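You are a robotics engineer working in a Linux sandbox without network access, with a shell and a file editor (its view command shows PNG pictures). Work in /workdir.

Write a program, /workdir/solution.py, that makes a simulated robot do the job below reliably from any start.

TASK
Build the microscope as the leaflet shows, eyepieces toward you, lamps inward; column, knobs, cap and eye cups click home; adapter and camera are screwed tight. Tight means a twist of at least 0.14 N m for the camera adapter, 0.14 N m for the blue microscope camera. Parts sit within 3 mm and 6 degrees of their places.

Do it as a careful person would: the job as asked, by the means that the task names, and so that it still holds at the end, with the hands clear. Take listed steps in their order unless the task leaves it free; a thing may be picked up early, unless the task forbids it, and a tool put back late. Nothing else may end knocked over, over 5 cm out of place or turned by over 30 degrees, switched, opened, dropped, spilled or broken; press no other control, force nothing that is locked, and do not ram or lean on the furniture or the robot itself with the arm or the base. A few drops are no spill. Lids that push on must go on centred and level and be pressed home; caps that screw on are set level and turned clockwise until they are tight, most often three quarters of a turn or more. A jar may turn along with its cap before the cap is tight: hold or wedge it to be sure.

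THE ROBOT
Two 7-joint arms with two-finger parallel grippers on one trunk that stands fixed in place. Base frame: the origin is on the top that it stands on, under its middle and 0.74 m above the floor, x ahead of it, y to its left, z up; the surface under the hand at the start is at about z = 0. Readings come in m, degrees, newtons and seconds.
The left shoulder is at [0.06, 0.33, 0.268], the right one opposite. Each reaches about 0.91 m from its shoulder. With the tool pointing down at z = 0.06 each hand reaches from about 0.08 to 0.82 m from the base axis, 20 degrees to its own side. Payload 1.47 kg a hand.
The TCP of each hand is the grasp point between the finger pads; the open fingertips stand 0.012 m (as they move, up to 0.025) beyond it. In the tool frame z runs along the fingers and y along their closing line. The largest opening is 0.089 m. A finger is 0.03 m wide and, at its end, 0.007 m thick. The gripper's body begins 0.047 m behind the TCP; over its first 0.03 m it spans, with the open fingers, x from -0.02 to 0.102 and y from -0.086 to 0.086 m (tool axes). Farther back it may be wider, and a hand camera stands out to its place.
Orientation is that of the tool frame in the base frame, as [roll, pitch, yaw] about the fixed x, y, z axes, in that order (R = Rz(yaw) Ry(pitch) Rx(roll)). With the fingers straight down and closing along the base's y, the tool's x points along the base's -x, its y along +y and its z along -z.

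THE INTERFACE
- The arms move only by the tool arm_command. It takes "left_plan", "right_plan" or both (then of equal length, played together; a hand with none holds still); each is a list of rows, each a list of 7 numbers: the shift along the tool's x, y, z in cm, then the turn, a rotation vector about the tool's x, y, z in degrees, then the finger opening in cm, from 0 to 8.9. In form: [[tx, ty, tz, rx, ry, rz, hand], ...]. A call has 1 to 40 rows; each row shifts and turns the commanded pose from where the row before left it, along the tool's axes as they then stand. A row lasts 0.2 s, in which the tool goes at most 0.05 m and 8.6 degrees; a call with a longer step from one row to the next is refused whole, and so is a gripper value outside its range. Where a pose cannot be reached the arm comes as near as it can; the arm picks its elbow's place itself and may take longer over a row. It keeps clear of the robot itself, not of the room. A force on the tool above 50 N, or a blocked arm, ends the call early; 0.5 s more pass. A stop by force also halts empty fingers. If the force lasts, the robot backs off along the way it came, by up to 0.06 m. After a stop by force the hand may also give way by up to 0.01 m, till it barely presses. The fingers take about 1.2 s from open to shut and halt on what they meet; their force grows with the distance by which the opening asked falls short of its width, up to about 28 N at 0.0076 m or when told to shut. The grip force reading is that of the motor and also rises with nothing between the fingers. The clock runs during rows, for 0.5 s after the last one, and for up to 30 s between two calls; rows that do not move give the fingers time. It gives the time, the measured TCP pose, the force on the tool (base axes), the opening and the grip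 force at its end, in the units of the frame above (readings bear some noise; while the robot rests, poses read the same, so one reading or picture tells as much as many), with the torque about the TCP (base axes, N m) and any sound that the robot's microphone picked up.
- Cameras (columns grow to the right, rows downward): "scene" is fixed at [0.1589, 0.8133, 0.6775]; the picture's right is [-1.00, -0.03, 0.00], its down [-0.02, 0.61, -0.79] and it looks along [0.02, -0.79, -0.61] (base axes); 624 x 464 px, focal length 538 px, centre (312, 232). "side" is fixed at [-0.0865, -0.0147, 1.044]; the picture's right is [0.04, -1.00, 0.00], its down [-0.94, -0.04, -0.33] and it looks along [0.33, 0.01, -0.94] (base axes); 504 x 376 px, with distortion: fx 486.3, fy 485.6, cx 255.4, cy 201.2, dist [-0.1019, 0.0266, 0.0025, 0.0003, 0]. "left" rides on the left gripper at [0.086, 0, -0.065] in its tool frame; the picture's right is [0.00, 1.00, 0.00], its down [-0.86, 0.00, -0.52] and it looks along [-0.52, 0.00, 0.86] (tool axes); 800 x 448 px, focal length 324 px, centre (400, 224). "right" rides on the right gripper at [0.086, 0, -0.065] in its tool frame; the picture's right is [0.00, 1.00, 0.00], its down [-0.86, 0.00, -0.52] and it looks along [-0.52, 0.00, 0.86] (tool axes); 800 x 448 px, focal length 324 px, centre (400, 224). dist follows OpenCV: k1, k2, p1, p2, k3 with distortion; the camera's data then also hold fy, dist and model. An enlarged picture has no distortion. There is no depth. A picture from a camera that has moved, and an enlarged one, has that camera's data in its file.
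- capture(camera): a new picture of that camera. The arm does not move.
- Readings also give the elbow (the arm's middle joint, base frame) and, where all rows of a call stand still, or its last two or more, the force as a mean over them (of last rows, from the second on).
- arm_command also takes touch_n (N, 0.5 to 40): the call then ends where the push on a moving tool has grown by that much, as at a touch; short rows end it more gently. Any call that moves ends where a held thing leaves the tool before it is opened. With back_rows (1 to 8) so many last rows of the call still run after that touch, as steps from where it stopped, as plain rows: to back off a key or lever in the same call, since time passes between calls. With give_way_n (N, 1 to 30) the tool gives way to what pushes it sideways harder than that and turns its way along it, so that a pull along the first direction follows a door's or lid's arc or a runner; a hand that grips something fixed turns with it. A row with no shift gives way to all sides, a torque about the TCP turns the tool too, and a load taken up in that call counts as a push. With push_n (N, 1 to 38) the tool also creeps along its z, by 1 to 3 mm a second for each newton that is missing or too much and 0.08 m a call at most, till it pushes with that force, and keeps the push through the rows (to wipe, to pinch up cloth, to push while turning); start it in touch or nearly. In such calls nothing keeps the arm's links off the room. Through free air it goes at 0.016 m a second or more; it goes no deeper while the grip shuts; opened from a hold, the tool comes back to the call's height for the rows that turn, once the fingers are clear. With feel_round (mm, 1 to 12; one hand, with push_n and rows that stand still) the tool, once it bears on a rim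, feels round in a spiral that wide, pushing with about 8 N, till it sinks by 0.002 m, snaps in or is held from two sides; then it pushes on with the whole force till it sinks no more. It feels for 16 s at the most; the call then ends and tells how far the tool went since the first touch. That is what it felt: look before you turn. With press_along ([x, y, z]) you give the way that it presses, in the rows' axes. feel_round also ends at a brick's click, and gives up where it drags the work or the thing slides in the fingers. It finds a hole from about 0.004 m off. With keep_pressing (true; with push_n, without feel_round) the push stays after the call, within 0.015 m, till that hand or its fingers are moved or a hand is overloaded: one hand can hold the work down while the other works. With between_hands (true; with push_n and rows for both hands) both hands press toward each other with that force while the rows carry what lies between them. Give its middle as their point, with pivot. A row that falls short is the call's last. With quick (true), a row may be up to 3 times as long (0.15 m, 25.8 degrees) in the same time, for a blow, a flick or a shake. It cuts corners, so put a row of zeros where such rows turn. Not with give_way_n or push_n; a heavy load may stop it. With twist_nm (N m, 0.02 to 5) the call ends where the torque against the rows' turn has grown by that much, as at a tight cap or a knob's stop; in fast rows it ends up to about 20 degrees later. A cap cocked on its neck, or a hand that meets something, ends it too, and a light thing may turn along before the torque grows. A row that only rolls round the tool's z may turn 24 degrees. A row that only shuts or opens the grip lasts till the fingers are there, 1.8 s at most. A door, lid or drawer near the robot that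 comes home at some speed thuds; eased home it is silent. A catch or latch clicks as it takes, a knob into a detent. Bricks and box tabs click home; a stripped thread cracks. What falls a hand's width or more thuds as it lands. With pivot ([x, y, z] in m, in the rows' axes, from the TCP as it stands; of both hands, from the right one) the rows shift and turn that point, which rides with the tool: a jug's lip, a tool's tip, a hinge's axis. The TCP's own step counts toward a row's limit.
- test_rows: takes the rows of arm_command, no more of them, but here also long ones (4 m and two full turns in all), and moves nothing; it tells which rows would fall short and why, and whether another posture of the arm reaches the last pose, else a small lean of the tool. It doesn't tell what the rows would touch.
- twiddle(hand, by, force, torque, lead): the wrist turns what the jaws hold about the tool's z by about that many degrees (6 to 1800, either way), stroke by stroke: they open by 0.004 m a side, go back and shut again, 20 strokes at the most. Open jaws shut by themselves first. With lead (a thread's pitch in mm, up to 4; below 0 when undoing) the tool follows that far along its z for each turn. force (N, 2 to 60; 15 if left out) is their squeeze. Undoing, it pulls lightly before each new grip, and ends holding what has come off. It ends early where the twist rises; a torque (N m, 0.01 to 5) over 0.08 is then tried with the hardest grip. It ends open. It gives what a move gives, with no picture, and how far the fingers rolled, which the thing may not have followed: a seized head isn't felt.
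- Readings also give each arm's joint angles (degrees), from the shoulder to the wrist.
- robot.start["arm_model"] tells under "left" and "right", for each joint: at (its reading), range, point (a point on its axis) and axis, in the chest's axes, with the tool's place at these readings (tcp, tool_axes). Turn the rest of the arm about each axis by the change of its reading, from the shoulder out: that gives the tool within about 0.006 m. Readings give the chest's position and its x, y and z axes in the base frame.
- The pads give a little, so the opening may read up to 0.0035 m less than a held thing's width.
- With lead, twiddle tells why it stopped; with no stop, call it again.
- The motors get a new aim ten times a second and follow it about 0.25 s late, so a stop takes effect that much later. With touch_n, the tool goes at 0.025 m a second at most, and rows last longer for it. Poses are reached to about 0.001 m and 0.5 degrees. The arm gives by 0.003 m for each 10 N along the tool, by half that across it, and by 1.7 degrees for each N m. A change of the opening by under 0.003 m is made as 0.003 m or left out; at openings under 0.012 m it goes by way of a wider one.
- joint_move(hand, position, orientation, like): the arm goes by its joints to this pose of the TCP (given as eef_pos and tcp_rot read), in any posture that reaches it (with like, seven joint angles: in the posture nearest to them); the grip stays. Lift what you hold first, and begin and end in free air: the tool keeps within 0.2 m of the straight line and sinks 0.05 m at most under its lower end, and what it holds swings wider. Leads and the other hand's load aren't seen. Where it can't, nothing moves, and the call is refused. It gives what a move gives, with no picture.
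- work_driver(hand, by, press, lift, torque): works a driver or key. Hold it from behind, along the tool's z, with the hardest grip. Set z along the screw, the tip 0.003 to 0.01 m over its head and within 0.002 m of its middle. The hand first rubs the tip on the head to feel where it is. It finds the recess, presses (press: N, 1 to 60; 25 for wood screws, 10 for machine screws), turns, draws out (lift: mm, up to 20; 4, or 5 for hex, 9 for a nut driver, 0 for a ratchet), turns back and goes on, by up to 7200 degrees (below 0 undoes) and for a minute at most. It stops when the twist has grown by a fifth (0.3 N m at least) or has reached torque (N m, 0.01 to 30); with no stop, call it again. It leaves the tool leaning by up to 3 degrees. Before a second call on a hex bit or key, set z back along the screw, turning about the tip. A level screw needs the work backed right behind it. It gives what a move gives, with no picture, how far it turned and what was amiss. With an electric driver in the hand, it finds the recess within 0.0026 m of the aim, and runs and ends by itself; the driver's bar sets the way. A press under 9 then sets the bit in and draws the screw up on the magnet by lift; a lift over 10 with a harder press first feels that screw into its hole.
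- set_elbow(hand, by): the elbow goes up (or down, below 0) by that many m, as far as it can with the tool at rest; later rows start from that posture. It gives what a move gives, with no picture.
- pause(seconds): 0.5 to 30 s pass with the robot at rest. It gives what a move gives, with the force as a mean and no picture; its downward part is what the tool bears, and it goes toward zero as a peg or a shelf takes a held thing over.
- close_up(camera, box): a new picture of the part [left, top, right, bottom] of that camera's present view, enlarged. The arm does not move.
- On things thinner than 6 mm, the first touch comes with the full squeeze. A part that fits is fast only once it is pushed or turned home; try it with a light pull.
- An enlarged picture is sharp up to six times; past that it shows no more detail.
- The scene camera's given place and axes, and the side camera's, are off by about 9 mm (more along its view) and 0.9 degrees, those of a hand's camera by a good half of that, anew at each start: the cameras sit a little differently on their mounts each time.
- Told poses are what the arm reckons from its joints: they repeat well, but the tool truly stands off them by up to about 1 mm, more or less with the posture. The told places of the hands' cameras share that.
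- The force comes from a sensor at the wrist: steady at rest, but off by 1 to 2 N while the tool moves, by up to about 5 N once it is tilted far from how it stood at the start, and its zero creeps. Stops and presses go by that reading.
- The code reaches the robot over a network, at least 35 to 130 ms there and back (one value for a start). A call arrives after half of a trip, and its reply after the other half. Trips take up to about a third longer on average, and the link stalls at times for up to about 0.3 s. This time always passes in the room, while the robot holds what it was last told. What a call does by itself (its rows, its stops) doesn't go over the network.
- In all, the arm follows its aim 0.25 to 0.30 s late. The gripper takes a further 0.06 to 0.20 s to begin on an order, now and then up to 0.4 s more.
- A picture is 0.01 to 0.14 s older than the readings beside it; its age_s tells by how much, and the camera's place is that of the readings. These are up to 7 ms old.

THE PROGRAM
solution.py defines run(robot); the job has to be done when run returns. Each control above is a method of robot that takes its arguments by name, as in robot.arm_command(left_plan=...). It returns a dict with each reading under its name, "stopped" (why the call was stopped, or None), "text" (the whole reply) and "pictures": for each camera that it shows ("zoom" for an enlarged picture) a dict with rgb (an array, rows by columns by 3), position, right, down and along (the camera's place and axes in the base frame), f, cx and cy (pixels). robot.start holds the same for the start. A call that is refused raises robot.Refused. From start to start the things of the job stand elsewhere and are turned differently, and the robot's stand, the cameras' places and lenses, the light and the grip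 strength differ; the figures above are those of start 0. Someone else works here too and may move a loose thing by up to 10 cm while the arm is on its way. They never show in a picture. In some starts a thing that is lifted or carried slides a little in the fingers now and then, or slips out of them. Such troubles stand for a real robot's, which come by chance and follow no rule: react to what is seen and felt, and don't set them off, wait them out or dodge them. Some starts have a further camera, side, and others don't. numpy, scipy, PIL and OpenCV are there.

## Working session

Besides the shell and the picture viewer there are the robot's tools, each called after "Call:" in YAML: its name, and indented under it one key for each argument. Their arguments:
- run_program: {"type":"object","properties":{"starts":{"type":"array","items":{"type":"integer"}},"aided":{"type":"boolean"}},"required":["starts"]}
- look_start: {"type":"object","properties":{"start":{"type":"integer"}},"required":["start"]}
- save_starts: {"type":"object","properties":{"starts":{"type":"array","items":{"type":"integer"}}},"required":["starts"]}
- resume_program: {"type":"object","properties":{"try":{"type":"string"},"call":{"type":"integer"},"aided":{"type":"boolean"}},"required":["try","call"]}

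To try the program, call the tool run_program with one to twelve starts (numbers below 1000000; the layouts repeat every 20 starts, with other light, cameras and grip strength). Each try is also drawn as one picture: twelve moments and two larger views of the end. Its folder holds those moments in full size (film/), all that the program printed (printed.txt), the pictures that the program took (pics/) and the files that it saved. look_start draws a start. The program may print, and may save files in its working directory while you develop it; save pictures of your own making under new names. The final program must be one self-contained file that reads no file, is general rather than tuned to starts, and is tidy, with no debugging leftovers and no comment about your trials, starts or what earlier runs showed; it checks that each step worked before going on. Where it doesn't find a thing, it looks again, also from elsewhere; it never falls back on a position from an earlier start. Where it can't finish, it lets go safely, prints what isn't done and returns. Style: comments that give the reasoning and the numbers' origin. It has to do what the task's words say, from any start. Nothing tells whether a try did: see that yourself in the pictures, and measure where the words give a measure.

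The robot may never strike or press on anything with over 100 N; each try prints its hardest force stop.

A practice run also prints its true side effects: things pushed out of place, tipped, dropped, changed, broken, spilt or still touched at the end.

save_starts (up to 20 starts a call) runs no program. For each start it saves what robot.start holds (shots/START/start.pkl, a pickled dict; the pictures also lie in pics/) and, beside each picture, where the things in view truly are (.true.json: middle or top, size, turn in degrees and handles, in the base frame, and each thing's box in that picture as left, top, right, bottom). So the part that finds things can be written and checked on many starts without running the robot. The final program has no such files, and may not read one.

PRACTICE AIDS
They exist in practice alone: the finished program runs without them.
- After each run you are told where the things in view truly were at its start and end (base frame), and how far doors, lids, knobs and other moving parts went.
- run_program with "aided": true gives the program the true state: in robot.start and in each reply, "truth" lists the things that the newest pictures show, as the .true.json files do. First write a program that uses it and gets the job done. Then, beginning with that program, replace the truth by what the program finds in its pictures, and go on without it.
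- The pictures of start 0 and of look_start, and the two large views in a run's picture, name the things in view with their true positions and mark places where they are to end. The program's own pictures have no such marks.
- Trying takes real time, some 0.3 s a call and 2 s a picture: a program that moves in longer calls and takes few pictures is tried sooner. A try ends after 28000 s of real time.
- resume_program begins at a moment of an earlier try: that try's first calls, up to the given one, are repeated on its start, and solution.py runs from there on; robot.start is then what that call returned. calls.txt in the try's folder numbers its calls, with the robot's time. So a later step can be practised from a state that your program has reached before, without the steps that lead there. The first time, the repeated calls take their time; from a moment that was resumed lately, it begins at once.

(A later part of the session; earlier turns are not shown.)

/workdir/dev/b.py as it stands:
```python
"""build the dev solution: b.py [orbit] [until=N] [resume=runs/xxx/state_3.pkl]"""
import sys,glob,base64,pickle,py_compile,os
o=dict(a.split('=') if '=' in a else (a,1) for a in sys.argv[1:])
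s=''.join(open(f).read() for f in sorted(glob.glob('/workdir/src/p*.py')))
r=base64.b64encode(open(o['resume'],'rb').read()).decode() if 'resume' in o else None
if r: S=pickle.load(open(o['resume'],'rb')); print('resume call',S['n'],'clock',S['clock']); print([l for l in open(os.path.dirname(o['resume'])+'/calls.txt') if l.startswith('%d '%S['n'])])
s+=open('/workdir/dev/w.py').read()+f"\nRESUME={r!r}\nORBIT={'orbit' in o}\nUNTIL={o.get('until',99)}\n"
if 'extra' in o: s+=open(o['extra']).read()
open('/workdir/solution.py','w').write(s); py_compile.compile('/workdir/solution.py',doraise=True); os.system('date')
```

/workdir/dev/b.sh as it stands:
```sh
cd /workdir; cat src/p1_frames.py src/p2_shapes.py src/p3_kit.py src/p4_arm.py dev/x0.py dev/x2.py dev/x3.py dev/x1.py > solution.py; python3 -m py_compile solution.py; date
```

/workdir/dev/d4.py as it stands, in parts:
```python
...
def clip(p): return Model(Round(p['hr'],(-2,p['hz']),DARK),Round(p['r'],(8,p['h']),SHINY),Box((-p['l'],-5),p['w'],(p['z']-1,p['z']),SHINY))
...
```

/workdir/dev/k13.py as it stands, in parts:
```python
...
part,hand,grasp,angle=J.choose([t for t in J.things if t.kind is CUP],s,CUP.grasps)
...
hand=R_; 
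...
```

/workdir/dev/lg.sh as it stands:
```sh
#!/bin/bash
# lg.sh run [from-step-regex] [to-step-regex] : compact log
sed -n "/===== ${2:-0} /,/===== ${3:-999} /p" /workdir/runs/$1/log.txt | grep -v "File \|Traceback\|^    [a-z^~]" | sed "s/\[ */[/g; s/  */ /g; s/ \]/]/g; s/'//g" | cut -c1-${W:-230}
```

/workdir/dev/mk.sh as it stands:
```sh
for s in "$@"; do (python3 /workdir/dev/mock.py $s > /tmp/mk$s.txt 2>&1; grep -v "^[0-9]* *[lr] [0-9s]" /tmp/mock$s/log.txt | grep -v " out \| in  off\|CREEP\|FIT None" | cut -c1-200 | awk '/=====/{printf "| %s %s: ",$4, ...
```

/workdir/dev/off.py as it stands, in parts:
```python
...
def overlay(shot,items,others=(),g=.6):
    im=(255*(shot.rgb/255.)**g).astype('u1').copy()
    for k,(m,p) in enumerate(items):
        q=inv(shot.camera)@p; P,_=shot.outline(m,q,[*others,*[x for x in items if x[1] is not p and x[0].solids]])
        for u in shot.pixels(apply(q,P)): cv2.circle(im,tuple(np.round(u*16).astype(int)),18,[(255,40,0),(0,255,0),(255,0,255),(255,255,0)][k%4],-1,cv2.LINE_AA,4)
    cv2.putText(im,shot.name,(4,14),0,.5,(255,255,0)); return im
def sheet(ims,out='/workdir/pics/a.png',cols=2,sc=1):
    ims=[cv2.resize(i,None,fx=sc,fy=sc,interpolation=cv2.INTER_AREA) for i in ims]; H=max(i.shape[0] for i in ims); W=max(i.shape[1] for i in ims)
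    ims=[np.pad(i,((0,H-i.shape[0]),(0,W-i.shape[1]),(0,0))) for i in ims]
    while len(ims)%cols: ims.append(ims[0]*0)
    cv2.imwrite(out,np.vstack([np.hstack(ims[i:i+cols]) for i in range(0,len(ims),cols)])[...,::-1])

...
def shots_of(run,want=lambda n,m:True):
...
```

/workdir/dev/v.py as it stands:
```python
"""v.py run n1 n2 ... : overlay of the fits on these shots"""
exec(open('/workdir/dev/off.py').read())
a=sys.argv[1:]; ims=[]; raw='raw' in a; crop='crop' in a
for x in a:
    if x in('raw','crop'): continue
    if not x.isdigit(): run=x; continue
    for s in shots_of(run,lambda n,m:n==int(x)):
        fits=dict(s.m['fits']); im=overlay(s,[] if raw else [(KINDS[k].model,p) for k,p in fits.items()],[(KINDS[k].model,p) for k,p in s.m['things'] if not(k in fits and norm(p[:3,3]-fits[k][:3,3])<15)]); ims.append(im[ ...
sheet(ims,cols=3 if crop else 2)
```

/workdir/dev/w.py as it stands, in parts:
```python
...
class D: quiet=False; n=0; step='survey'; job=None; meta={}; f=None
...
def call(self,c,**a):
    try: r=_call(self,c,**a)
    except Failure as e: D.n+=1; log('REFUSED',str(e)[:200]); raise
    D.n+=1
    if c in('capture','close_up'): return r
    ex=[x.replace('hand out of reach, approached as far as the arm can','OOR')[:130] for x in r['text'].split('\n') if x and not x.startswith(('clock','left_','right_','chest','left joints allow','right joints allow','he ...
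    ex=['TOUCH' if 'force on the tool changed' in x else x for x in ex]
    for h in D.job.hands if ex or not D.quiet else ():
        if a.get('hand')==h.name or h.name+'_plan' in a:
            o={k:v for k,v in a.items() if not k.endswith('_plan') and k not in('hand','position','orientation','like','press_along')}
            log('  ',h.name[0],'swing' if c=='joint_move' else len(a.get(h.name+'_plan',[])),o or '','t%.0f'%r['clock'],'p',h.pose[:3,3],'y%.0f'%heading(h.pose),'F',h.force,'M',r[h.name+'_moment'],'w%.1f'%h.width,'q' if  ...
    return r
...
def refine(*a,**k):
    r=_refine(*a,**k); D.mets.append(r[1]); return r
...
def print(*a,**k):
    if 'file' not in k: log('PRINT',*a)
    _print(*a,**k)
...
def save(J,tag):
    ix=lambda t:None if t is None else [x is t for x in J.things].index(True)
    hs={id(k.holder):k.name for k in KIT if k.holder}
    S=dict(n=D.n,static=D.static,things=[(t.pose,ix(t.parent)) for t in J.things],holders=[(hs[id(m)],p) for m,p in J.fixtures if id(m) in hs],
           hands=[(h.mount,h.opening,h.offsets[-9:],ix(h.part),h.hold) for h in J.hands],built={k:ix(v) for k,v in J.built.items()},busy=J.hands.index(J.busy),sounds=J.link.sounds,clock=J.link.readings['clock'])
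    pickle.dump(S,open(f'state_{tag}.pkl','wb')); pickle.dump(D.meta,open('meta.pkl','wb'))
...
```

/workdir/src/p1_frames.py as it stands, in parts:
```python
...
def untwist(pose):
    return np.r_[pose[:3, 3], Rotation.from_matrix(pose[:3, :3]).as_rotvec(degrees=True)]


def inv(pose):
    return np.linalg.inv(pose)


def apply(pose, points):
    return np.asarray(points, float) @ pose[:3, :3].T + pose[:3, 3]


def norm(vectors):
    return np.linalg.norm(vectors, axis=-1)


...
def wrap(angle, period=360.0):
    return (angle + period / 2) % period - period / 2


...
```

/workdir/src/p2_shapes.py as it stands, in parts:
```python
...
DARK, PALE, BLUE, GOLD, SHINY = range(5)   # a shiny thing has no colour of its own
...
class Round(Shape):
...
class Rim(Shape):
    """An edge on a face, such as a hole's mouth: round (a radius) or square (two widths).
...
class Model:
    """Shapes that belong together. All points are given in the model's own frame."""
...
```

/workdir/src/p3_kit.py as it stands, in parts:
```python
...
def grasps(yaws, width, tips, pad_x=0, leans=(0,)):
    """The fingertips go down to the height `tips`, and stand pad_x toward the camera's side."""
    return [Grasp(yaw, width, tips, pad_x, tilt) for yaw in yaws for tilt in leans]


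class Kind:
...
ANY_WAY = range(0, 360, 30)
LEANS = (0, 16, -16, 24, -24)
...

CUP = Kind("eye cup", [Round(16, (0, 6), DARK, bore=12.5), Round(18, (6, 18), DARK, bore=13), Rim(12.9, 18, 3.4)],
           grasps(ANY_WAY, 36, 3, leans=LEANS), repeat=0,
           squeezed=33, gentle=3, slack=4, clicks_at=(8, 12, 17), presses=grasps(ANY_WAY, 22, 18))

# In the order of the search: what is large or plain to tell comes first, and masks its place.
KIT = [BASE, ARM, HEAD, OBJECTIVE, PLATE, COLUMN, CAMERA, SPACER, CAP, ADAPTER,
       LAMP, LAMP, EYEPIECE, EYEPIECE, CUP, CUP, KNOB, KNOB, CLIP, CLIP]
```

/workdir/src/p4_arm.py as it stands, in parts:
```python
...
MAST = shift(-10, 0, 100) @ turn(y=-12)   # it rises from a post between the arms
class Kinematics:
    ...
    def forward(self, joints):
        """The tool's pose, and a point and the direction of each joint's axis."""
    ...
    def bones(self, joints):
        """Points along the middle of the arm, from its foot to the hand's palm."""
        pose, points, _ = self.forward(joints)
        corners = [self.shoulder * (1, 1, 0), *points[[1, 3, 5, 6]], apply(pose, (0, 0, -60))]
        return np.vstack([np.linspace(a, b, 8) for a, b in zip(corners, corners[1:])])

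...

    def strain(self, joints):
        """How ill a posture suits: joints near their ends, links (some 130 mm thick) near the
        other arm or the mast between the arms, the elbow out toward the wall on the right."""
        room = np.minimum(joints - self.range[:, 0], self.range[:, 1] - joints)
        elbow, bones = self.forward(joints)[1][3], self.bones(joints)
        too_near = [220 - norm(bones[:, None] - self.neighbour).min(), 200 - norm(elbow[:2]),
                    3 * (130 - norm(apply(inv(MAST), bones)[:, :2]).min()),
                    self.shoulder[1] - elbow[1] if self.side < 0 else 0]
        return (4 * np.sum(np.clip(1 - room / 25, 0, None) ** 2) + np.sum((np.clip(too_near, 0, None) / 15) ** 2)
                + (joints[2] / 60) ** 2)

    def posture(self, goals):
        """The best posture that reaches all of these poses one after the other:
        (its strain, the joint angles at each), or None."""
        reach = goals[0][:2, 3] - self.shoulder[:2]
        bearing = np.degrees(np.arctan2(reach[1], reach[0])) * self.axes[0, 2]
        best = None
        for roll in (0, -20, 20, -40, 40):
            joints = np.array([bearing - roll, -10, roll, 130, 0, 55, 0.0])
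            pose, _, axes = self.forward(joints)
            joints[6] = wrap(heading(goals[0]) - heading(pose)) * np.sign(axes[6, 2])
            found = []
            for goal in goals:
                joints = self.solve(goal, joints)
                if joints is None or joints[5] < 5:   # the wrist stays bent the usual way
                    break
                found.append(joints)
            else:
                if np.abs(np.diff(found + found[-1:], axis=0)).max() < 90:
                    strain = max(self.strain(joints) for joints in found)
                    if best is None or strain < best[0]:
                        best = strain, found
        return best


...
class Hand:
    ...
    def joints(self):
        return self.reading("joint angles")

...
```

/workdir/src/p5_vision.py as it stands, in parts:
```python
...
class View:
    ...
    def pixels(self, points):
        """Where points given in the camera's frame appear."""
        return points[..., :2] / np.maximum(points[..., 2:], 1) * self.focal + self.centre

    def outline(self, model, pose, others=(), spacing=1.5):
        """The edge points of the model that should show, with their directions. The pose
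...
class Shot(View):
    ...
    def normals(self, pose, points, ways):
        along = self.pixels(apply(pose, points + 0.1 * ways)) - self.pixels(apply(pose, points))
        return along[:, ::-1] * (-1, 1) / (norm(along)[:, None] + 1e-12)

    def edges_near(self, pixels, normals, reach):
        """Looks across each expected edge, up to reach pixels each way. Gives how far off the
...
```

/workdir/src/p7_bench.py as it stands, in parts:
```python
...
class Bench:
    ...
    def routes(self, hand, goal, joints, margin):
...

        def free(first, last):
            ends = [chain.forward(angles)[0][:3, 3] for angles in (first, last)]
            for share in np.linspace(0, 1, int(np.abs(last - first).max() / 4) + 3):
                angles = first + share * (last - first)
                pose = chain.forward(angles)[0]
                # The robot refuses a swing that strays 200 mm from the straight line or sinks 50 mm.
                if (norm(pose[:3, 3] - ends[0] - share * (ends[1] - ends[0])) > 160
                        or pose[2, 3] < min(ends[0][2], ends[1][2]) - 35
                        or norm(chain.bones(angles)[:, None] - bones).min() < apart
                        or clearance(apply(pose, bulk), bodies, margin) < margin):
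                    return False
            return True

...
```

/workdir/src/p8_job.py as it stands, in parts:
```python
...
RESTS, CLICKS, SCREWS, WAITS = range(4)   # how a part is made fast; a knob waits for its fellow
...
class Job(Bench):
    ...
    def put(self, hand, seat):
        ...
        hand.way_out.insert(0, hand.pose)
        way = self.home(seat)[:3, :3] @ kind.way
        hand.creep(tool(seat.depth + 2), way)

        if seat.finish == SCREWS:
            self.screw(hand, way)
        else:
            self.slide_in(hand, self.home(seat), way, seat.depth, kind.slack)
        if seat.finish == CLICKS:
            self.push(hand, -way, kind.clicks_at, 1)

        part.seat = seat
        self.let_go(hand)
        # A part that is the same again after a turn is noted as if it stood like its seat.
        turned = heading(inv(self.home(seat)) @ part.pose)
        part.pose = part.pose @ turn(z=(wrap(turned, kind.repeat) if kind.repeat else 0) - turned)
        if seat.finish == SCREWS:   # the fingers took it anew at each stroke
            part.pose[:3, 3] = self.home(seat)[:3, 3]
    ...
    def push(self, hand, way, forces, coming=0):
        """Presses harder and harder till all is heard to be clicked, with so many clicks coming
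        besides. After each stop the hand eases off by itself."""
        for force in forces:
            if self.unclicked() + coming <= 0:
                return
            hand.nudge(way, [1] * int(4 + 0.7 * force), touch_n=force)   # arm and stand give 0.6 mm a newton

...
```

```bash
cd /workdir && python3 - <<'EOF'
p='src/p4_arm.py'; s=open(p).read()
a=s.index('    def strain(self'); b=s.index('    def posture(self')
s=s[:a]+'''    def overreach(self, joints):
        """How far the arm goes beyond the room that it has: toward the mast between the arms, or
        toward the wall close by on the right. The forearm sticks out 100 mm along the elbow's axis."""
        _, points, axes = self.forward(joints)
        to_mast = 125 - norm(apply(inv(MAST), self.bones(joints))[:, :2]).min()
        to_wall = self.shoulder[1] - points[3, 1] + 100 * (abs(axes[3, 1]) - 1)
        return max(to_mast, to_wall if self.side < 0 else to_mast)

    def strain(self, joints):
        """How ill a posture suits: joints near their ends, or links (some 130 mm thick) near
        the other arm or the room."""
        room = np.minimum(joints - self.range[:, 0], self.range[:, 1] - joints)
        too_near = [220 - norm(self.bones(joints)[:, None] - self.neighbour).min(),
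                    200 - norm(self.forward(joints)[1][3, :2]), 3 * (self.overreach(joints) + 5)]
        return (4 * np.sum(np.clip(1 - room / 25, 0, None) ** 2) + np.sum((np.clip(too_near, 0, None) / 15) ** 2)
                + (joints[2] / 60) ** 2)

'''+s[b:]
open(p,'w').write(s)
p='src/p7_bench.py'; s=open(p).read()
s=s.replace('''
        def free(first, last):
''','''        beyond = max(3, chain.overreach(hand.joints) + 1)

        def free(first, last):
''')
s=s.replace('''                        or norm(chain.bones(angles)[:, None] - bones).min() < apart
''','''                        or norm(chain.bones(angles)[:, None] - bones).min() < apart or chain.overreach(angles) > beyond
''')
open(p,'w').write(s)
EOF
cat >> dev/k13.py <<'EOF'
for r in sorted(res)[:16]: print(r[2],round(hand.chain.overreach(np.r_[r[4],0,70,0])),end='; ')
EOF
python3 dev/b.py >/dev/null; python3 dev/k13.py | sed -n '/^---/,$p' | grep -v "^(" ; bash dev/mk.sh 0 3 | cut -c1-1200
```

```text
---
[-10. -15.  19. 157.   9.  61.   1.] [ 87. -16.   0. 119. -14.  65. 118.]
40 240 [[-11.0, -21.0, 19.0, 154.0, 9.0, 70.0, 0.0], [89.0, 3.0, 0.0, 57.0, -14.0, 108.0, 109.0]] [-325]
80 240 [[-12.0, -26.0, 19.0, 150.0, 10.0, 79.0, -1.0], [89.0, 3.0, 0.0, 57.0, -14.0, 108.0, 109.0]] [-332]
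120 240 [[-14.0, -29.0, 19.0, 146.0, 10.0, 87.0, -1.0], [89.0, 3.0, 0.0, 57.0, -14.0, 108.0, 109.0]] [-336]
0 200 [[-10.0, -15.0, 19.0, 157.0, 9.0, 61.0, 1.0], [38.0, -4.0, 0.0, 61.0, -7.0, 116.0, 47.0], [88.0, -4.0, 0.0, 73.0, -13.0, 98.0, 111.0]] [-321, -310]
[ -42.1 -385.1  542.3]
False 0; True 36; False -26; False -27; False -21; True 24; True 33; True 32; True 24; False -3; False -37; False -28; False -29; False -22; False -22; False -26; 
done ['snap', 'snap', 'snap', 'snap', 'snap', 'snap'] []
1055.0999999999988 422
| stage plate: left L22 y-150 5.0s | right clip: left L24 y30 7.9s | left clip: left L24 y-0 4.9s | column real: left L0 y0 0.2s | spacer real: left L29 y-90 0.3s | focus arm: left L0 y180 0.2s | left knob: left L0 y-90 0.2s | right knob: left L0 y90 0.2s | column cap: left L0 y97 0.2s | left lamp: right L0 y90 0.2s | right lamp: right L0 y90 0.1s | objective real: right L0 y30 0.4s | head real: right L0 y0 0.1s | camera adapter: right L0 y180 0.8s | camera real: right L0 y90 0.4s | left eyepiece: left L0 y180 3.2s | right eyepiece: left L0 y-90 1.4s | left eye: right L24 y-0 11.1s | right eye: right L24 y-0 7.1s 422 PRINT done ['snap', 'snap', 'snap', 'snap', 'snap', 'snap'] []
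422 PRINT 1055.0999999999988 422

done ['snap', 'snap', 'snap', 'snap', 'snap', 'snap'] []
1054.5999999999988 422
| stage plate: left L22 y120 4.8s | right clip: left L24 y30 7.5s | left clip: left L24 y-0 4.3s | column real: left L0 y0 0.2s | spacer real: left L29 y-103 0.5s | focus arm: left L0 y180 0.2s | left knob: left L0 y-90 0.2s | right knob: left L0 y90 0.1s | column cap: left L0 y79 0.4s | left lamp: right L0 y90 0.2s | right lamp: right L0 y90 0.1s | objective real: right L0 y30 0.5s | head real: right L0 y0 0.1s | camera adapter: right L0 y180 0.8s | camera real: right L0 y107 0.3s | left eyepiece: left L0 y0 3.1s | right eyepiece: left L0 y30 1.6s | left eye: right L24 y-0 13.7s | right eye: right L24 y-0 7.4s 422 PRINT done ['snap', 'snap', 'snap', 'snap', 'snap', 'snap'] []
422 PRINT 1054.5999999999988 422
```

```bash
cd /workdir && python3 - <<'EOF'
p='dev/w.py'; s=open(p).read()
s=s.replace("    for h in D.job.hands if ex or","    ex=[x for x in ex if not x.startswith('hardest press')]\n    if c=='joint_move' and (r['stopped'] or np.abs(wrap(np.array(r[a['hand']+'_joint angles'])-a['like'])).max()>4): ex.append('LIKE %s'%np.round(a['like']))\n    for h in D.job.hands if ex or")
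open(p,'w').write(s)
EOF
python3 dev/b.py resume=runs/026_start0/state_17.pkl
```

```text
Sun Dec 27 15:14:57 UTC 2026
resume call 513 clock 1123.5
['513 1123.7 s close_up\n']
```

Call:
resume_program:
  try: "026_start0"
  call: 513

```text
start 0: the program ran to its end; ended at 1648 s after 292 calls; force stops 0; side effects: ms cup1 is still touched; picture: runs/028_start0/film.png
truly, at the start (base frame, m): stage plate middle [0.199, 0.269, 0.009], turned -99.0 degrees; stage clip middle [0.203, 0.335, 0.019], turned -90.0 degrees; stage clip middle [0.203, 0.39, 0.019], turned -90.0 degrees; spot lamp middle [0.272, -0.158, 0.045], turned -90.0 degrees; spot lamp middle [0.272, -0.224, 0.045], turned -90.0 degrees; height spacer middle [0.272, 0.239, 0.025], turned -91.0 degrees; focus arm middle [0.34, 0.314, 0.026], turned -90.0 degrees; objective lens middle [0.381, -0.056, 0.03], turned -87.0 degrees; microscope head middle [0.379, -0.178, 0.056], turned -90.0 degrees; eyepiece middle [0.198, -0.148, 0.03], turned -90.0 degrees; eyepiece middle [0.198, -0.214, 0.03], turned -90.0 degrees; microscope column middle [0.37, 0.402, 0.093], turned -90.0 degrees; focus knob middle [0.19, -0.075, 0.021], turned 0.0 degrees; focus knob middle [0.256, -0.065, 0.021], turned 0.0 degrees; column cap middle [0.348, 0.223, 0.011], turned -83.0 degrees; rubber eye cup middle [0.209, -0.273, 0.013], turned -88.0 degrees
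truly, at the end (base frame, m): stage plate middle [0.26, 0.09, 0.029], turned -100.0 degrees; stage clip middle [0.288, 0.117, 0.038], turned -55.0 degrees; stage clip middle [0.289, 0.063, 0.038], turned -125.0 degrees; spot lamp middle [0.254, 0.148, 0.065], turned -90.0 degrees; spot lamp middle [0.254, 0.033, 0.065], turned 90.0 degrees; height spacer middle [0.373, 0.09, 0.071], turned -89.0 degrees; focus arm middle [0.31, 0.089, 0.113], turned -89.0 degrees; objective lens middle [0.26, 0.088, 0.119], turned -88.0 degrees; microscope head middle [0.248, 0.087, 0.173], turned -89.0 degrees; eyepiece middle [0.206, 0.118, 0.217], turned -89.0 degrees; eyepiece middle [0.206, 0.056, 0.217], turned -91.0 degrees; microscope column middle [0.373, 0.09, 0.113], turned -89.0 degrees; focus knob middle [0.343, 0.058, 0.114], turned -179.0 degrees; focus knob middle [0.343, 0.121, 0.114], turned -179.0 degrees; column cap middle [0.373, 0.09, 0.201], turned -90.0 degrees; rubber eye cup middle [0.209, -0.273, 0.013], turned -88.0 degrees
The left eye cup: it slipped out of the fingers.
The left eye cup: not to be seen: eye cup.
The left eye cup: not to be seen: eye cup.
The left eye cup: not to be seen: eye cup.
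The left eye cup: not to be seen: eye cup.
The left eye cup: not to be seen: eye cup.
The left eye cup: not to be seen: eye cup.
FAILED left eye cup Failure("the left eye cup couldn't be fitted in 7 tries")
```

```bash
cd /workdir && W=200 bash dev/lg.sh 028_start0 17 | head -32 | cut -c1-220; sed -n '/^def fingertip/,/^def clearance/p' src/p2_shapes.py
```

```text
513 ===== 17 left eye cup real 0
513 CHOSE right lean 24 w 36 yaw 0 turn 330 8.1s
514 l swing t1134 p [226.7 338.1 350.2] y24 F [0.4 -0.5 0.5] M [0.05, 0.05, 0.03] w41.6 q [20 -63 2 142 -16 102 44] 
515 l swing t1137 p [300.8 620.2 349.6] y50 F [-0.2 0. 0.1] M [0.02, -0.03, 0.01] w41.6 q [-49 -20 -1 116 0 83 0] 
516 r 1 t1138 p [430. -359.5 400.7] y-0 F [-0.3 -0.2 0.1] M [0.04, -0.05, 0.02] w50.0 
517 r swing t1140 p [273.4 -288.2 103.5] y0 F [-0.7 -0.5 -0.8] M [0.08, -0.03, 0.0] w50.0 q [-10 -19 19 156 9 66 0] 
518 SEE eye cup [518] True met [0.91] moved [1.6 1.3 1.2 0. 0. -0.] at [265.8 -287.2 5. 0. 0. 0.1]
519 r 16 {touch_n: 6} t1144 p [274.9 -287. 35.3] y0 F [-0.4 -0.6 -0.7] M [0.09, -0.01, -0.01] w50.0 
520 SEE eye cup [520] True met [0.82, 0.82, 0.82, 0.49, 0.47] moved [-0.4 -0.5 0.1 0. -0. -0.] at [265.4 -287.8 5.1 0. -0. 0.1]
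520 SEE eye cup [518, 520] True met [0.79, 0.79, 0.84, 0.47, 0.48] moved [0.7 0.4 0.2 -0. -0. -0.] at [266.1 -287.3 5.3 0. -0. 0.1]
521 r 1 t1147 p [275.1 -287. 35.5] y0 F [-0.4 -0.4 -0.5] M [0.07, -0.01, 0.0] w33.6 
522 r 4 {touch_n: 25} t1149 p [274.8 -287.3 43.2] y0 F [-0.2 -0.4 -1.] M [0.06, 0.02, -0.01] w33.3 
523 r 4 t1152 p [274.8 -287.3 83.7] y0 F [-0.4 -0.7 -0.9] M [0.1, -0.01, -0.02] w33.3 
524 r swing t1155 p [128.1 113.9 460.7] y-27 F [-0.2 -0.4 1.5] M [0.02, -0.02, 0.01] w33.3 q [85 -13 3 97 -13 84 113] 
525 r 7 t1157 p [128.6 111.4 338.9] y-27 F [-0.9 -0.3 1.2] M [0.03, -0.07, 0.01] w33.3 
526 SEE eyepiece [526] True met [0.95] moved [1.2 0. 0. -0.3 0. -0.2] at [220.9 117.3 197.6 -0.4 -35.6 0.6]
527 r 3 t1158 p [132.2 113.8 335.9] y-27 F [-0.9 -0.4 1.1] M [0.03, -0.07, 0.01] w33.3 
528 r 16 {touch_n: 6} t1162 p [170.6 113.6 280.8] y-27 F [-0.9 -0.3 1.2] M [0.02, -0.08, 0.01] w33.3 
529 SEE eyepiece [526, 529] True met [0.92] moved [0.1 0.5 -0.5 0.2 -0.2 0.2] at [221.1 118. 197.2 -0.1 -35.9 0.7]
529 HOLD 529 [0.61, 0.63, 0.53, 0.46, 0.4, 0.43, 0.36, 0.39, 0.4, 0.57, 0.63, 0.43, 0.4] moved [-0.4 -0.2 0.1 0. 0.4 -0.]
530 r 5 {touch_n: 5} t1164 p [175.4 113.3 275.9] y-26 F [-0.8 -0.2 1.1] M [0.01, -0.08, 0.0] w35.3 
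535 CREEP [0.4 0.2 0.3] -> [0.4 -0.1 0.3] 0.2 p [180.8 113. 268.5] F [-0.9 -0.3 1.2]
535 in off [0.6 -0.1 9.2]
536 r 18 {touch_n: 3} t1174 p [184.9 113.6 262.1] y-26 F [-1.5 -0.8 1.9] M [0.05, -0.08, 0.01] w35.3 [TOUCH]
536 out off [0.2 0.5 1.6]
537 r 11 {touch_n: 8} t1177 p [188.5 114.3 257.7] y-26 F [-4.1 0. 6.5] M [0.06, -0.02, 0.02] w34.7 
538 r 14 {touch_n: 12} t1181 p [195.7 113.9 247.8] y-26 F [-4.3 0.5 5.4] M [0.05, -0.05, 0.01] w34.3 
539 r 17 {touch_n: 17} t1184 p [205.1 113.8 234.5] y-26 F [-2.3 0.7 3.2] M [0.04, -0.09, 0.01] w33.9 [stopped in row 15 (right hand): the held thing left the tool; the commanded pose is now the measur
539 PRINT The left eye cup: it slipped out of the fingers.
540 r 4 t1186 p [175.4 113.9 275.4] y-26 F [-1. -0.4 1.1] M [0.04, -0.11, -0.01] w33.9 
541 r 5 t1188 p [131.8 113.1 336.6] y-27 F [-0.7 -0.5 0.8] M [0.06, -0.07, 0.01] w33.9 
542 r swing t1190 p [245.9 84.3 340.2] y-90 F [0.2 0.1 -0.7] M [-0.05, 0.03, -0.01] w33.9 q [72 23 0 68 -11 118 159] 
def fingertip(opening):
    """How far the tips stand beyond the TCP. Each finger swings on a link 55 mm long, which
    stands 35.5 mm outward and 42 mm forward when the hand is wide open."""
    return 10.4 + np.sqrt(55 ** 2 - (35.465 - (WIDE_OPEN - opening) / 2) ** 2) - 42.04


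def fingers(opening):
    tip, pad = fingertip(opening), opening / 2
    return Model(*[Box(2 * PAD, (pad, pad + thick), (tip - back, tip - front), at=turn(z=side))
                   for side in (0, 180) for thick, front, back in ((7, 0, 17), (14, 17, 50))])


def palm(opening):
    """All of the hand that lies behind its fingers."""
    links = [Box(36, (max(opening / 2 - 5, 0), opening / 2 + 41), (-95, fingertip(opening) - 50), at=turn(z=side))
             for side in (0, 180)]
    return Model(*links,
                 Box(40, 110, (-77, -47)), Box(76, 110, (-200, -77)), Box((-56, -20), 44, (-125, -79)),
                 Box((66, 104), 44, (-95, -54)), Box((38, 80), 16, (-130, -80)))   # camera and its rod
```

```bash
cd /workdir && python3 dev/v.py 028_start0 520 529 && python3 -c "
from PIL import Image
a=Image.open('pics/a.png'); b=Image.open('runs/028_start0/film.png').crop((640,610,1280,990))
c=Image.new('RGB',(1600,448+380)); c.paste(a,(0,0)); c.paste(b,(0,448)); c.paste(Image.open('runs/028_start0/film.png').crop((0,600,640,980)),(700,448)); c.save('pics/a.png')"
```

```text
(no output)
```

View /workdir/pics/a.png

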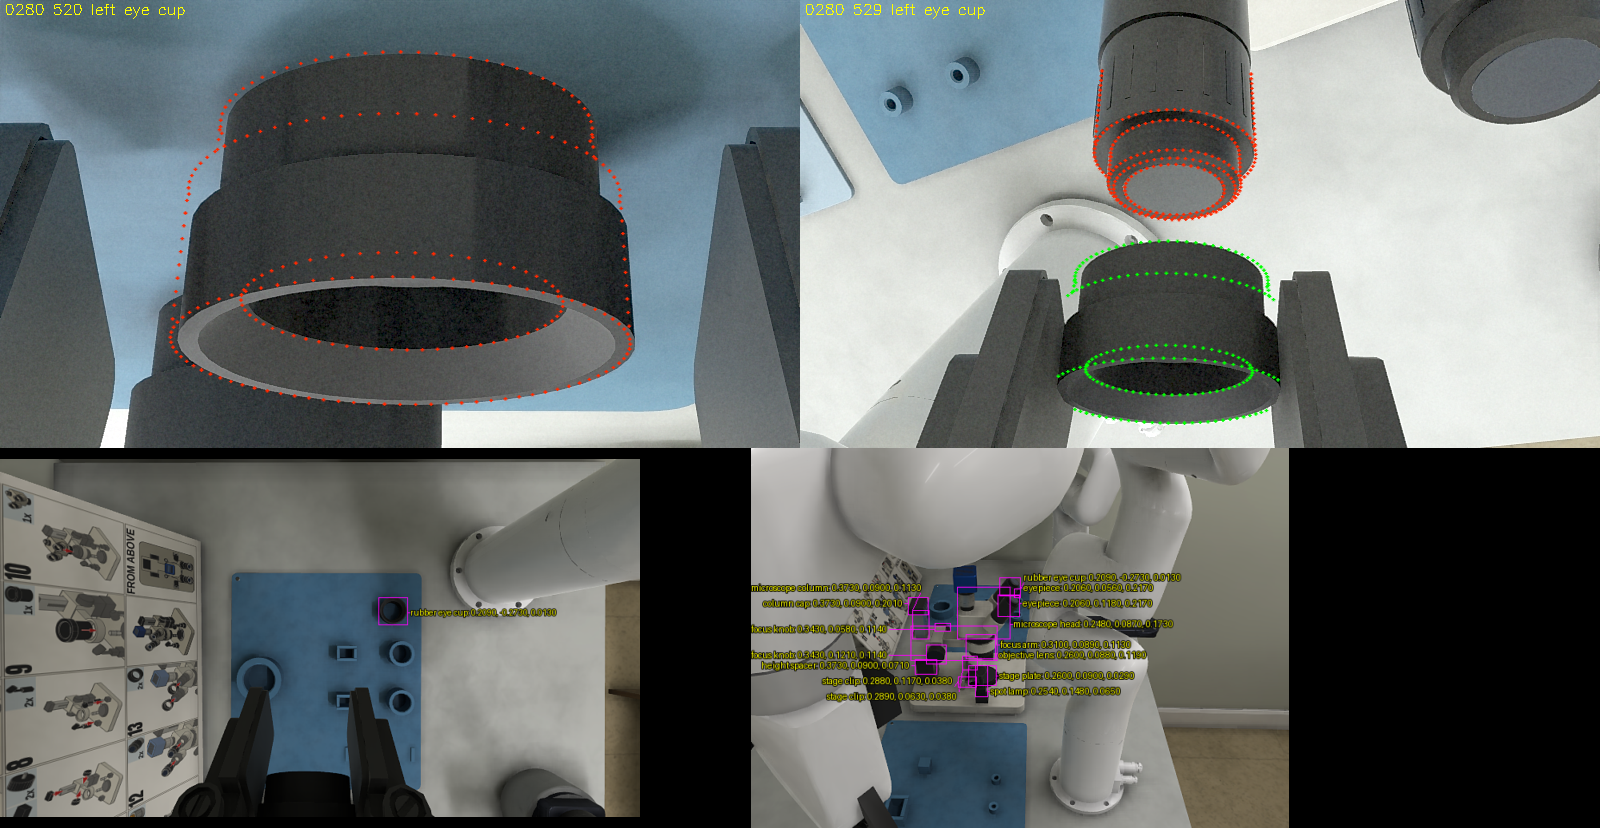

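```bash
cd /workdir && cat dev/v.py; cat src/p5_vision.py; sed -n '/^class Round/,/^class Model/p' src/p2_shapes.py | head -70
```

```text
"""v.py run n1 n2 ... : overlay of the fits on these shots"""
exec(open('/workdir/dev/off.py').read())
a=sys.argv[1:]; ims=[]; raw='raw' in a; crop='crop' in a
for x in a:
    if x in('raw','crop'): continue
    if not x.isdigit(): run=x; continue
    for s in shots_of(run,lambda n,m:n==int(x)):
        fits=dict(s.m['fits']); im=overlay(s,[] if raw else [(KINDS[k].model,p) for k,p in fits.items()],[(KINDS[k].model,p) for k,p in s.m['things'] if not(k in fits and norm(p[:3,3]-fits[k][:3,3])<15)]); ims.append(im[:,130:670] if crop else im)
sheet(ims,cols=3 if crop else 2)

# ----------------------------------------------------------------------------------------
# Pictures. A thing is measured by laying its model's edges on those in the picture.
# ----------------------------------------------------------------------------------------


class View:
    """What a hand's camera has before it, with the tool at some pose."""

    def __init__(self, hand, tool):
        self.hand, self.width, self.tool = hand, hand.width, tool
        self.in_front = [(fingers(self.width), tool)]
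        if hand.part:
            self.in_front.append((hand.part.kind.model, tool @ hand.hold))
        self.focal, self.centre, self.size = hand.focal, hand.half, 2 * hand.half

    @property
    def camera(self):
        return self.tool @ self.hand.mount

    def pixels(self, points):
        """Where points given in the camera's frame appear."""
        return points[..., :2] / np.maximum(points[..., 2:], 1) * self.focal + self.centre

    def outline(self, model, pose, others=(), spacing=1.5):
        """The edge points of the model that should show, with their directions. The pose
        is in the camera's frame; others are (model, pose) pairs that may hide them."""
        points, ways = model.outline(inv(pose)[:3, 3], spacing)
        pixels = self.pixels(apply(pose, points))
        seen = ((pixels > 4) & (pixels < self.size - 5)).all(-1)
        in_front = [body for body in self.in_front if model.solids and body[0] is not model]
        for other, place in [*others, *in_front]:
            back = inv(place) @ self.camera
            seen[seen] = ~other.hides(back[:3, 3], apply(back @ pose, points[seen]), -0.7)
        return points[seen], ways[seen]


class Shot(View):
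    """A picture from a hand's camera, and how the hand stood when it was taken."""

    def __init__(self, picture, hand):
        super().__init__(hand, tool_behind(picture))
        self.focal = picture["f"]
        self.centre = np.array([picture["cx"], picture["cy"]]) - 0.5
        # In logarithms an edge is as strong in shadow as in light; the 20 quiets the grain in black.
        self.image = cv2.GaussianBlur(np.log(picture["rgb"].astype(np.float32) + 20), (0, 0), 0.8)
        self.size = np.array(self.image.shape[1::-1])

    def tones(self):
        """For each tone, the pixels that have it. The table, which fills much of any wide
        picture, tells what white is in this light; the trays are blue and have no tone."""
        light = self.image.mean(2)
        low, high = np.percentile(light, (75, 95))
        red, green, blue = cv2.split(self.image - self.image[(light >= low) & (light <= high)].mean(0))
        neutral = np.abs(blue - red) < 0.3
        return {DARK: neutral & (green < -0.7), PALE: neutral & (green > -0.8), SHINY: neutral,
                BLUE: blue - green > 0.36, GOLD: red - blue > 0.3}

    def clear(self):
        """The pixels that neither the fingers nor what they hold cover."""
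        mask = np.ones(self.size[::-1], np.uint8)
        for model, pose in self.in_front:
            for shape in model.solids:
                pixels = self.pixels(apply(inv(self.camera) @ pose @ shape.at, shape.skin(8)))
                cv2.fillConvexPoly(mask, cv2.convexHull(np.round(pixels).astype(np.int32)), 0)
        return mask

    def normals(self, pose, points, ways):
        along = self.pixels(apply(pose, points + 0.1 * ways)) - self.pixels(apply(pose, points))
        return along[:, ::-1] * (-1, 1) / (norm(along)[:, None] + 1e-12)

    def edges_near(self, pixels, normals, reach):
        """Looks across each expected edge, up to reach pixels each way. Gives how far off the
        likeliest edge lies, and its strength, which is zero where there is none."""
        reach = max(2, int(reach))
        offsets = np.arange(-reach - 2, reach + 3)
        profile = 0
        for slide in (-3, -1.5, 0, 1.5, 3):   # a mean along the edge, against the grain
            spots = (pixels + slide * normals[:, ::-1] * (1, -1))[:, None] + offsets[:, None] * normals[:, None]
            profile += cv2.remap(self.image, spots.astype(np.float32), None, cv2.INTER_LINEAR,
                                 borderMode=cv2.BORDER_REPLICATE) / 5
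        slope = norm(profile[:, 2:] - profile[:, :-2])
        before, here, after, offsets = slope[:, :-2], slope[:, 1:-1], slope[:, 2:], offsets[2:-2]
        peaks = (here >= before) & (here >= after) & (here > 0.07)   # grain stays under 0.07
        merit = peaks * np.minimum(here, 0.5) * np.exp(-(offsets / reach) ** 2)
        best = np.arange(len(pixels)), merit.argmax(1)
        fine = 0.5 * (before - after)[best] / np.minimum((before - 2 * here + after)[best], -1e-6)
        return offsets[best[1]] + np.clip(fine, -0.5, 0.5), peaks[best] * np.minimum(here[best] / 0.4, 1)


def fit(views, spread, reaches):
    """Finds the numbers that lay models' edges on those of pictures.

    Each view is (shot, model, place, others); place(numbers) is the model's pose in the
    camera's frame. The numbers are expected within spread of zero, and the edges within each
    of the reaches (mm) in turn. Gives the numbers and the share of the edges that were met."""
    spread = np.array(spread, float)
    numbers, met = np.zeros(len(spread)), []
    for reach in reaches:
        matches, met = [], []
        for shot, model, place, others in views:
            pose = place(numbers)
            points, ways = shot.outline(model, pose, others)
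            if len(points) > 5:
                seen = apply(pose, points)
                scale = shot.focal / np.median(seen[:, 2])   # pixels to a mm
                pixels, normals = shot.pixels(seen), shot.normals(pose, points, ways)
                offsets, strength = shot.edges_near(pixels, normals, reach * scale)
                matches.append((shot, place, points, pixels + offsets[:, None] * normals, normals / scale, strength))
                met.append((strength > 0) & (np.abs(offsets) < max(0.4 * scale, 1)))
        if not matches:
            return numbers, 0.0

        def misses(trial):
            return np.concatenate([((shot.pixels(apply(place(trial), points)) - found) * normals).sum(1)
                                   for shot, place, points, found, normals, _ in matches])

        # Points on one edge err alike, so a view counts as some 20 readings, each good to 0.15 mm.
        trust = np.concatenate([match[-1] * min(1, 20 / (match[-1].sum() + 1)) for match in matches]) / 0.15 ** 2
        miss = misses(numbers)
        rates = np.array([misses(numbers + 0.01 * unit) - miss for unit in np.eye(len(spread))]).T / 0.01
        step = np.zeros(len(spread))
        for _ in range(12):
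            weighted = rates.T * trust / (1 + ((miss + rates @ step) / (reach / 4)) ** 2)
            step = -np.linalg.solve(weighted @ rates + np.diag(spread ** -2), weighted @ miss + numbers / spread ** 2)
        numbers = numbers + step
    return numbers, np.concatenate(met).mean()


def refine(model, pose, shots, frame, spread, others=(), reaches=(3, 2, 1, 0.5, 0.5)):
    """A thing's pose by these shots, and the share of its edges that were met. The spread is
    six numbers: how far it may be shifted along the frame's axes, and turned about them."""
    def moved(numbers):
        return frame @ twist(numbers) @ inv(frame) @ pose

    views = [(shot, model, lambda numbers, back=inv(shot.camera): back @ moved(numbers), others) for shot in shots]
    numbers, met = fit(views, spread, reaches)
    return moved(numbers), met
class Round(Shape):
    def __init__(self, radius, z, *tone, bore=0.0, **options):
        """A cylinder about z, or a cone where radius is a pair. A bore is a hole in its top."""
        super().__init__(*tone, **options)
        self.radii, self.z = np.broadcast_to(np.array(radius, float), 2), np.array(z, float)
        self.bore, self.middle = bore, np.array([0, 0, np.mean(z)])

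    def radius(self, z):
        return self.radii[0] + (self.radii[1] - self.radii[0]) * (z - self.z[0]) / (self.z[1] - self.z[0])

    def outline(self, eye, spacing):
        lines = [circle(r, z, spacing) for r, z in zip(self.radii, self.z)]
        graze = self.radius(eye[2]) / max(norm(eye[:2]), 1e-9)
        if abs(graze) < 1:   # the two lines along which the view grazes the wall
            for angle in np.arctan2(eye[1], eye[0]) + np.array([1, -1]) * np.arccos(graze):
                ends = np.c_[self.radii * np.cos(angle), self.radii * np.sin(angle), self.z]
                lines.append(line(*ends, spacing))
        return np.vstack(lines)

    def skin(self, spacing):
        rings = [(self.radius(z), z) for z in np.linspace(*self.z, int(np.ptp(self.z) / spacing) + 2)]
        rings += [(r, z) for edge, z in zip(self.radii, self.z)
                  for r in np.arange(self.bore + spacing / 2, edge, spacing)]
        return np.vstack([circle(r, z, spacing)[:, :3] for r, z in rings])

    def crosses(self, eye, rays, inset):
        rays = np.where(np.abs(rays) < 1e-9, 1e-9, rays)
        a, b = (self.z[0] + inset - eye[2]) / rays[:, 2], (self.z[1] - inset - eye[2]) / rays[:, 2]
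        enter, leave = np.clip(np.minimum(a, b), 0, 1), np.clip(np.maximum(a, b), 0, 1)
        nearest = np.clip(-(rays[:, :2] @ eye[:2]) / (rays[:, :2] ** 2).sum(1), enter, leave)
        points = eye + np.stack([enter, nearest, leave])[..., None] * rays
        return (enter < leave) & (norm(points[..., :2]) < self.radius(points[..., 2]) - inset).any(0)

    def distance(self, points):
        z = points[:, 2]
        beyond = np.c_[norm(points[:, :2]) - self.radius(np.clip(z, *self.z)),
                       np.maximum(self.z[0] - z, z - self.z[1])]
        return norm(np.maximum(beyond, 0)) + np.minimum(beyond.max(1), 0)


class Rim(Shape):
    """An edge on a face, such as a hole's mouth: round (a radius) or square (two widths).
    Of a chamfered mouth it's the lower edge that stands out."""
    solid = False

    def __init__(self, size, z, chamfer=0.0, at=np.eye(4)):
        super().__init__(SHINY, at)
        self.size, self.z, self.chamfer = size, z, chamfer

    def outline(self, eye, spacing):
        if np.isscalar(self.size):
            return circle(self.size, self.z, spacing)
        corners = np.c_[np.array([(1, 1), (-1, 1), (-1, -1), (1, -1)]) * self.size / 2, np.full(4, self.z)]
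        return np.vstack([line(corners[i - 1], corners[i], spacing) for i in range(4)])


class Stroke(Shape):
    """A single straight edge."""
    solid = False

    def __init__(self, start, end):
        super().__init__(SHINY)
        self.ends = start, end

    def outline(self, eye, spacing):
        return line(*self.ends, spacing)


class Model:
```

```bash
cd /workdir && cat > dev/k14.py <<'EOF'
exec(open('/workdir/dev/off.py').read())
S=[s for r in ('028_start0','027_start0') for s in shots_of(r,lambda n,m:n in(518,520,529))]
S=[s for s in S if any(k=='eye cup' for k,p in s.m['fits'])]
def M(p): return Model(Round(p[0],(0,p[2]),DARK,bore=12.5),Round(p[1],(p[2],p[3]),DARK,bore=13),Rim(p[4],p[3]),Rim(p[5],p[6]))
p=np.array([15.6,17.6,10.,18,16.3,12.6,14.5])
def score(p):
    t=0
    for s in S:
        pose=dict(s.m['fits'])['eye cup']; m=M(p)
        q,met=refine(m,pose,[s],pose,(1,1,1,.3,.3,.01),reaches=(1.5,.7,.5))
        c=inv(s.camera)@q; pts,w=s.outline(m,c); sc=s.focal/np.median(apply(c,pts)[:,2])
        o,st=s.edges_near(s.pixels(apply(c,pts)),s.normals(c,pts,w),1.0*sc); t+=np.mean(st*np.exp(-(o/sc/.25)**2))
    return t
best=score(p); print(best)
for d in(.8,.4,.2,.1):
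  for rep in range(2):
    for i in range(7):
        for sg in(1,-1):
            q=p.copy(); q[i]+=sg*d; v=score(q)
            if v>best: best,p=v,q
  print(p.round(2).tolist(),best)
ims=[]
for s in S[1:3]:
    pose=dict(s.m['fits'])['eye cup']; q,met=refine(M(p),pose,[s],pose,(1,1,1,.3,.3,.01)); print(met,untwist(q)); ims.append(overlay(s,[(M(p),q)],[]))
sheet(ims,cols=2)
EOF
python3 dev/k14.py
```

```text
numpy/_core/fromnumeric.py:3860: RuntimeWarning: Mean of empty slice.
  return _methods._mean(a, axis=axis, dtype=dtype,
numpy/_core/_methods.py:144: RuntimeWarning: invalid value encountered in scalar divide
  ret = ret.dtype.type(ret / rcount)
Traceback (most recent call last):
  File "/workdir/dev/k14.py", line 14, in <module>
    best=score(p); print(best)
  File "/workdir/dev/k14.py", line 12, in score
    o,st=s.edges_near(s.pixels(apply(c,pts)),s.normals(c,pts,w),1.0*sc); t+=np.mean(st*np.exp(-(o/sc/.25)**2))
         ~~~~~~~~~~~~^^^^^^^^^^^^^^^^^^^^^^^^^^^^^^^^^^^^^^^^^^^^^^^^^^
  File "<string>", line 76, in edges_near
ValueError: cannot convert float NaN to integer
```

View /workdir/pics/a.png

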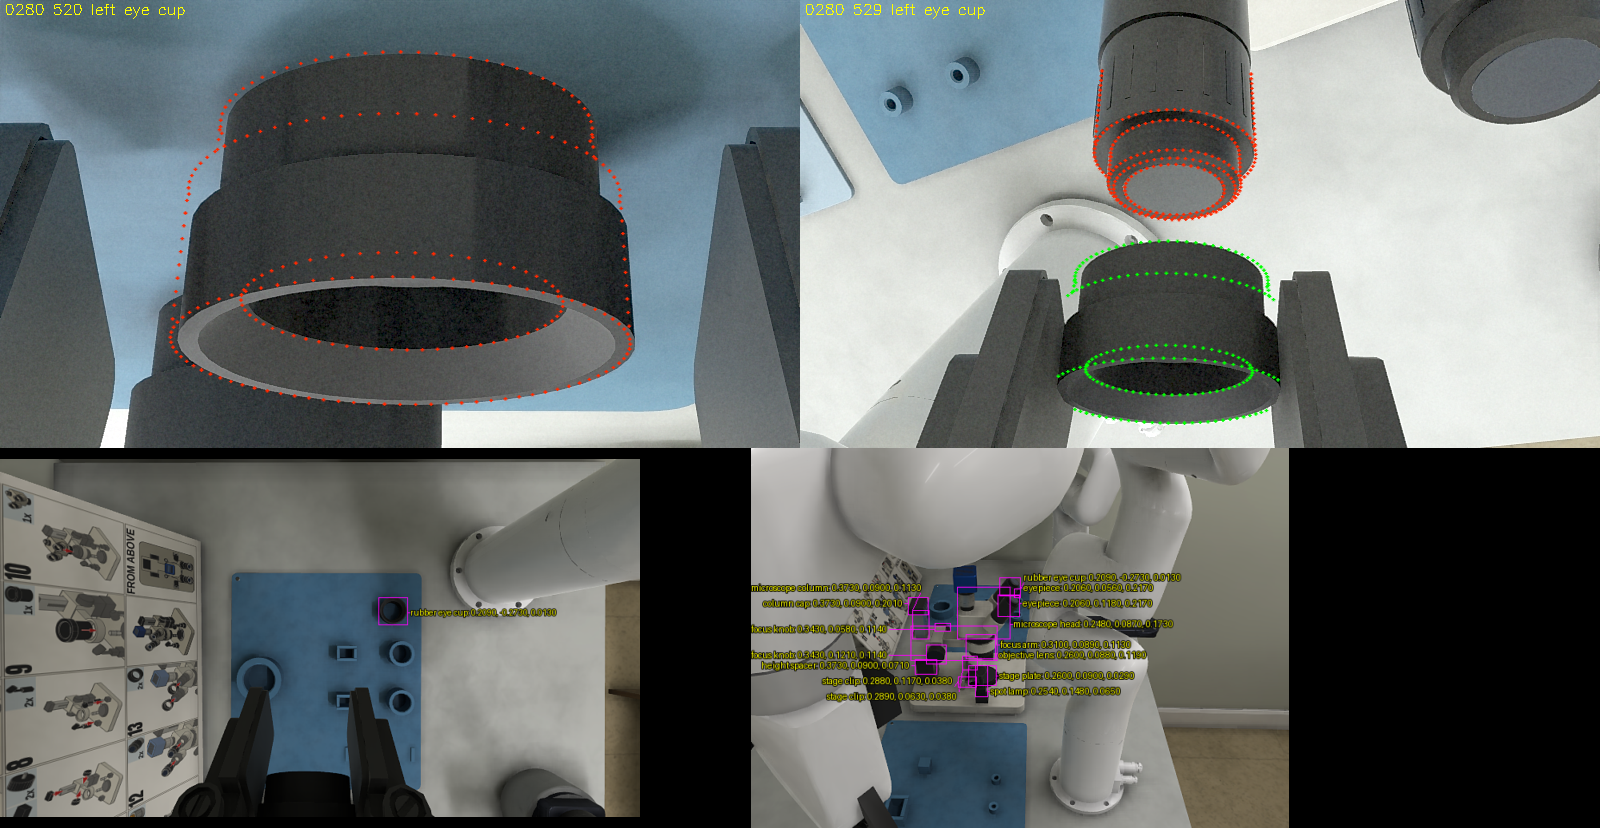

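```bash
cd /workdir && sed -i 's/n in(518,520,529)/n in(518,520)/' dev/k14.py && python3 dev/k14.py
```

```text
2.573069627041004
[15.6, 17.6, 9.2, 18.0, 16.3, 12.6, 14.5] 2.785393793961795
[15.6, 18.0, 9.2, 18.4, 16.3, 12.6, 14.5] 2.936942166375341
[15.8, 18.0, 9.2, 18.2, 16.5, 12.6, 14.5] 3.1729879177883653
[15.9, 18.0, 9.1, 18.1, 16.4, 12.6, 14.5] 3.2487117195228477
0.9767441860465116 [ 265.64 -287.75    5.13    0.06   -0.03    0.11]
0.9377593360995851 [ 265.91 -287.79    5.16    0.02   -0.04    0.12]
```

```bash
cd /workdir && python3 - <<'EOF'
p='src/p3_kit.py'; s=open(p).read()
a=s.index('CUP = Kind'); b=s.index('# In the order of the search')
s=s[:a]+'''CUP = Kind("eye cup", [
    Round(16, (0, 9), DARK, bore=12.5), Round(18, (9, 18), DARK, bore=16), Rim(16.4, 18), Rim(12.6, 14.5)],
    grasps(ANY_WAY, 36, 3, leans=LEANS), repeat=0,
    squeezed=33, gentle=3, slack=4, clicks_at=(8, 13, 18, 24), presses=grasps(ANY_WAY, 27, 18))

'''+s[b:]
open(p,'w').write(s)
p='src/p8_job.py'; s=open(p).read()
s=s.replace('''        if seat.finish == CLICKS:
            self.push(''','''        if seat.finish == CLICKS and not kind.squeezed:   # a soft part would slide up between the pads
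            self.push(''')
open(p,'w').write(s)
EOF
python3 dev/b.py resume=runs/026_start0/state_17.pkl
```

```text
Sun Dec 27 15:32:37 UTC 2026
resume call 513 clock 1123.5
['513 1123.7 s close_up\n']
```

Call:
resume_program:
  try: "026_start0"
  call: 513

```text
start 0: the program ran to its end; ended at 1302 s after 84 calls; force stops 0; side effects: none; picture: runs/029_start0/film.png
truly, at the start (base frame, m): stage plate middle [0.199, 0.269, 0.009], turned -99.0 degrees; stage clip middle [0.203, 0.335, 0.019], turned -90.0 degrees; stage clip middle [0.203, 0.39, 0.019], turned -90.0 degrees; spot lamp middle [0.272, -0.158, 0.045], turned -90.0 degrees; spot lamp middle [0.272, -0.224, 0.045], turned -90.0 degrees; height spacer middle [0.272, 0.239, 0.025], turned -91.0 degrees; focus arm middle [0.34, 0.314, 0.026], turned -90.0 degrees; objective lens middle [0.381, -0.056, 0.03], turned -87.0 degrees; microscope head middle [0.379, -0.178, 0.056], turned -90.0 degrees; eyepiece middle [0.198, -0.148, 0.03], turned -90.0 degrees; eyepiece middle [0.198, -0.214, 0.03], turned -90.0 degrees; microscope column middle [0.37, 0.402, 0.093], turned -90.0 degrees; focus knob middle [0.19, -0.075, 0.021], turned 0.0 degrees; focus knob middle [0.256, -0.065, 0.021], turned 0.0 degrees; column cap middle [0.348, 0.223, 0.011], turned -83.0 degrees; rubber eye cup middle [0.209, -0.273, 0.013], turned -88.0 degrees
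truly, at the end (base frame, m): stage plate middle [0.26, 0.09, 0.029], turned -100.0 degrees; stage clip middle [0.288, 0.117, 0.038], turned -55.0 degrees; stage clip middle [0.288, 0.063, 0.038], turned -125.0 degrees; spot lamp middle [0.254, 0.148, 0.065], turned -90.0 degrees; spot lamp middle [0.254, 0.033, 0.065], turned 90.0 degrees; height spacer middle [0.373, 0.09, 0.071], turned -90.0 degrees; focus arm middle [0.31, 0.09, 0.113], turned -90.0 degrees; objective lens middle [0.26, 0.09, 0.119], turned -91.0 degrees; microscope head middle [0.249, 0.089, 0.173], turned -86.0 degrees; eyepiece middle [0.205, 0.116, 0.217], turned -78.0 degrees; eyepiece middle [0.209, 0.055, 0.217], turned -66.0 degrees; microscope column middle [0.373, 0.09, 0.113], turned -90.0 degrees; focus knob middle [0.343, 0.058, 0.114], turned -179.0 degrees; focus knob middle [0.343, 0.121, 0.114], turned 179.0 degrees; column cap middle [0.373, 0.09, 0.201], turned -90.0 degrees; rubber eye cup middle [0.194, 0.053, 0.239], turned -85.0 degrees
done ['snap', 'snap', 'snap', 'snap', 'pop', 'snap', 'snap', 'snap'] []
```

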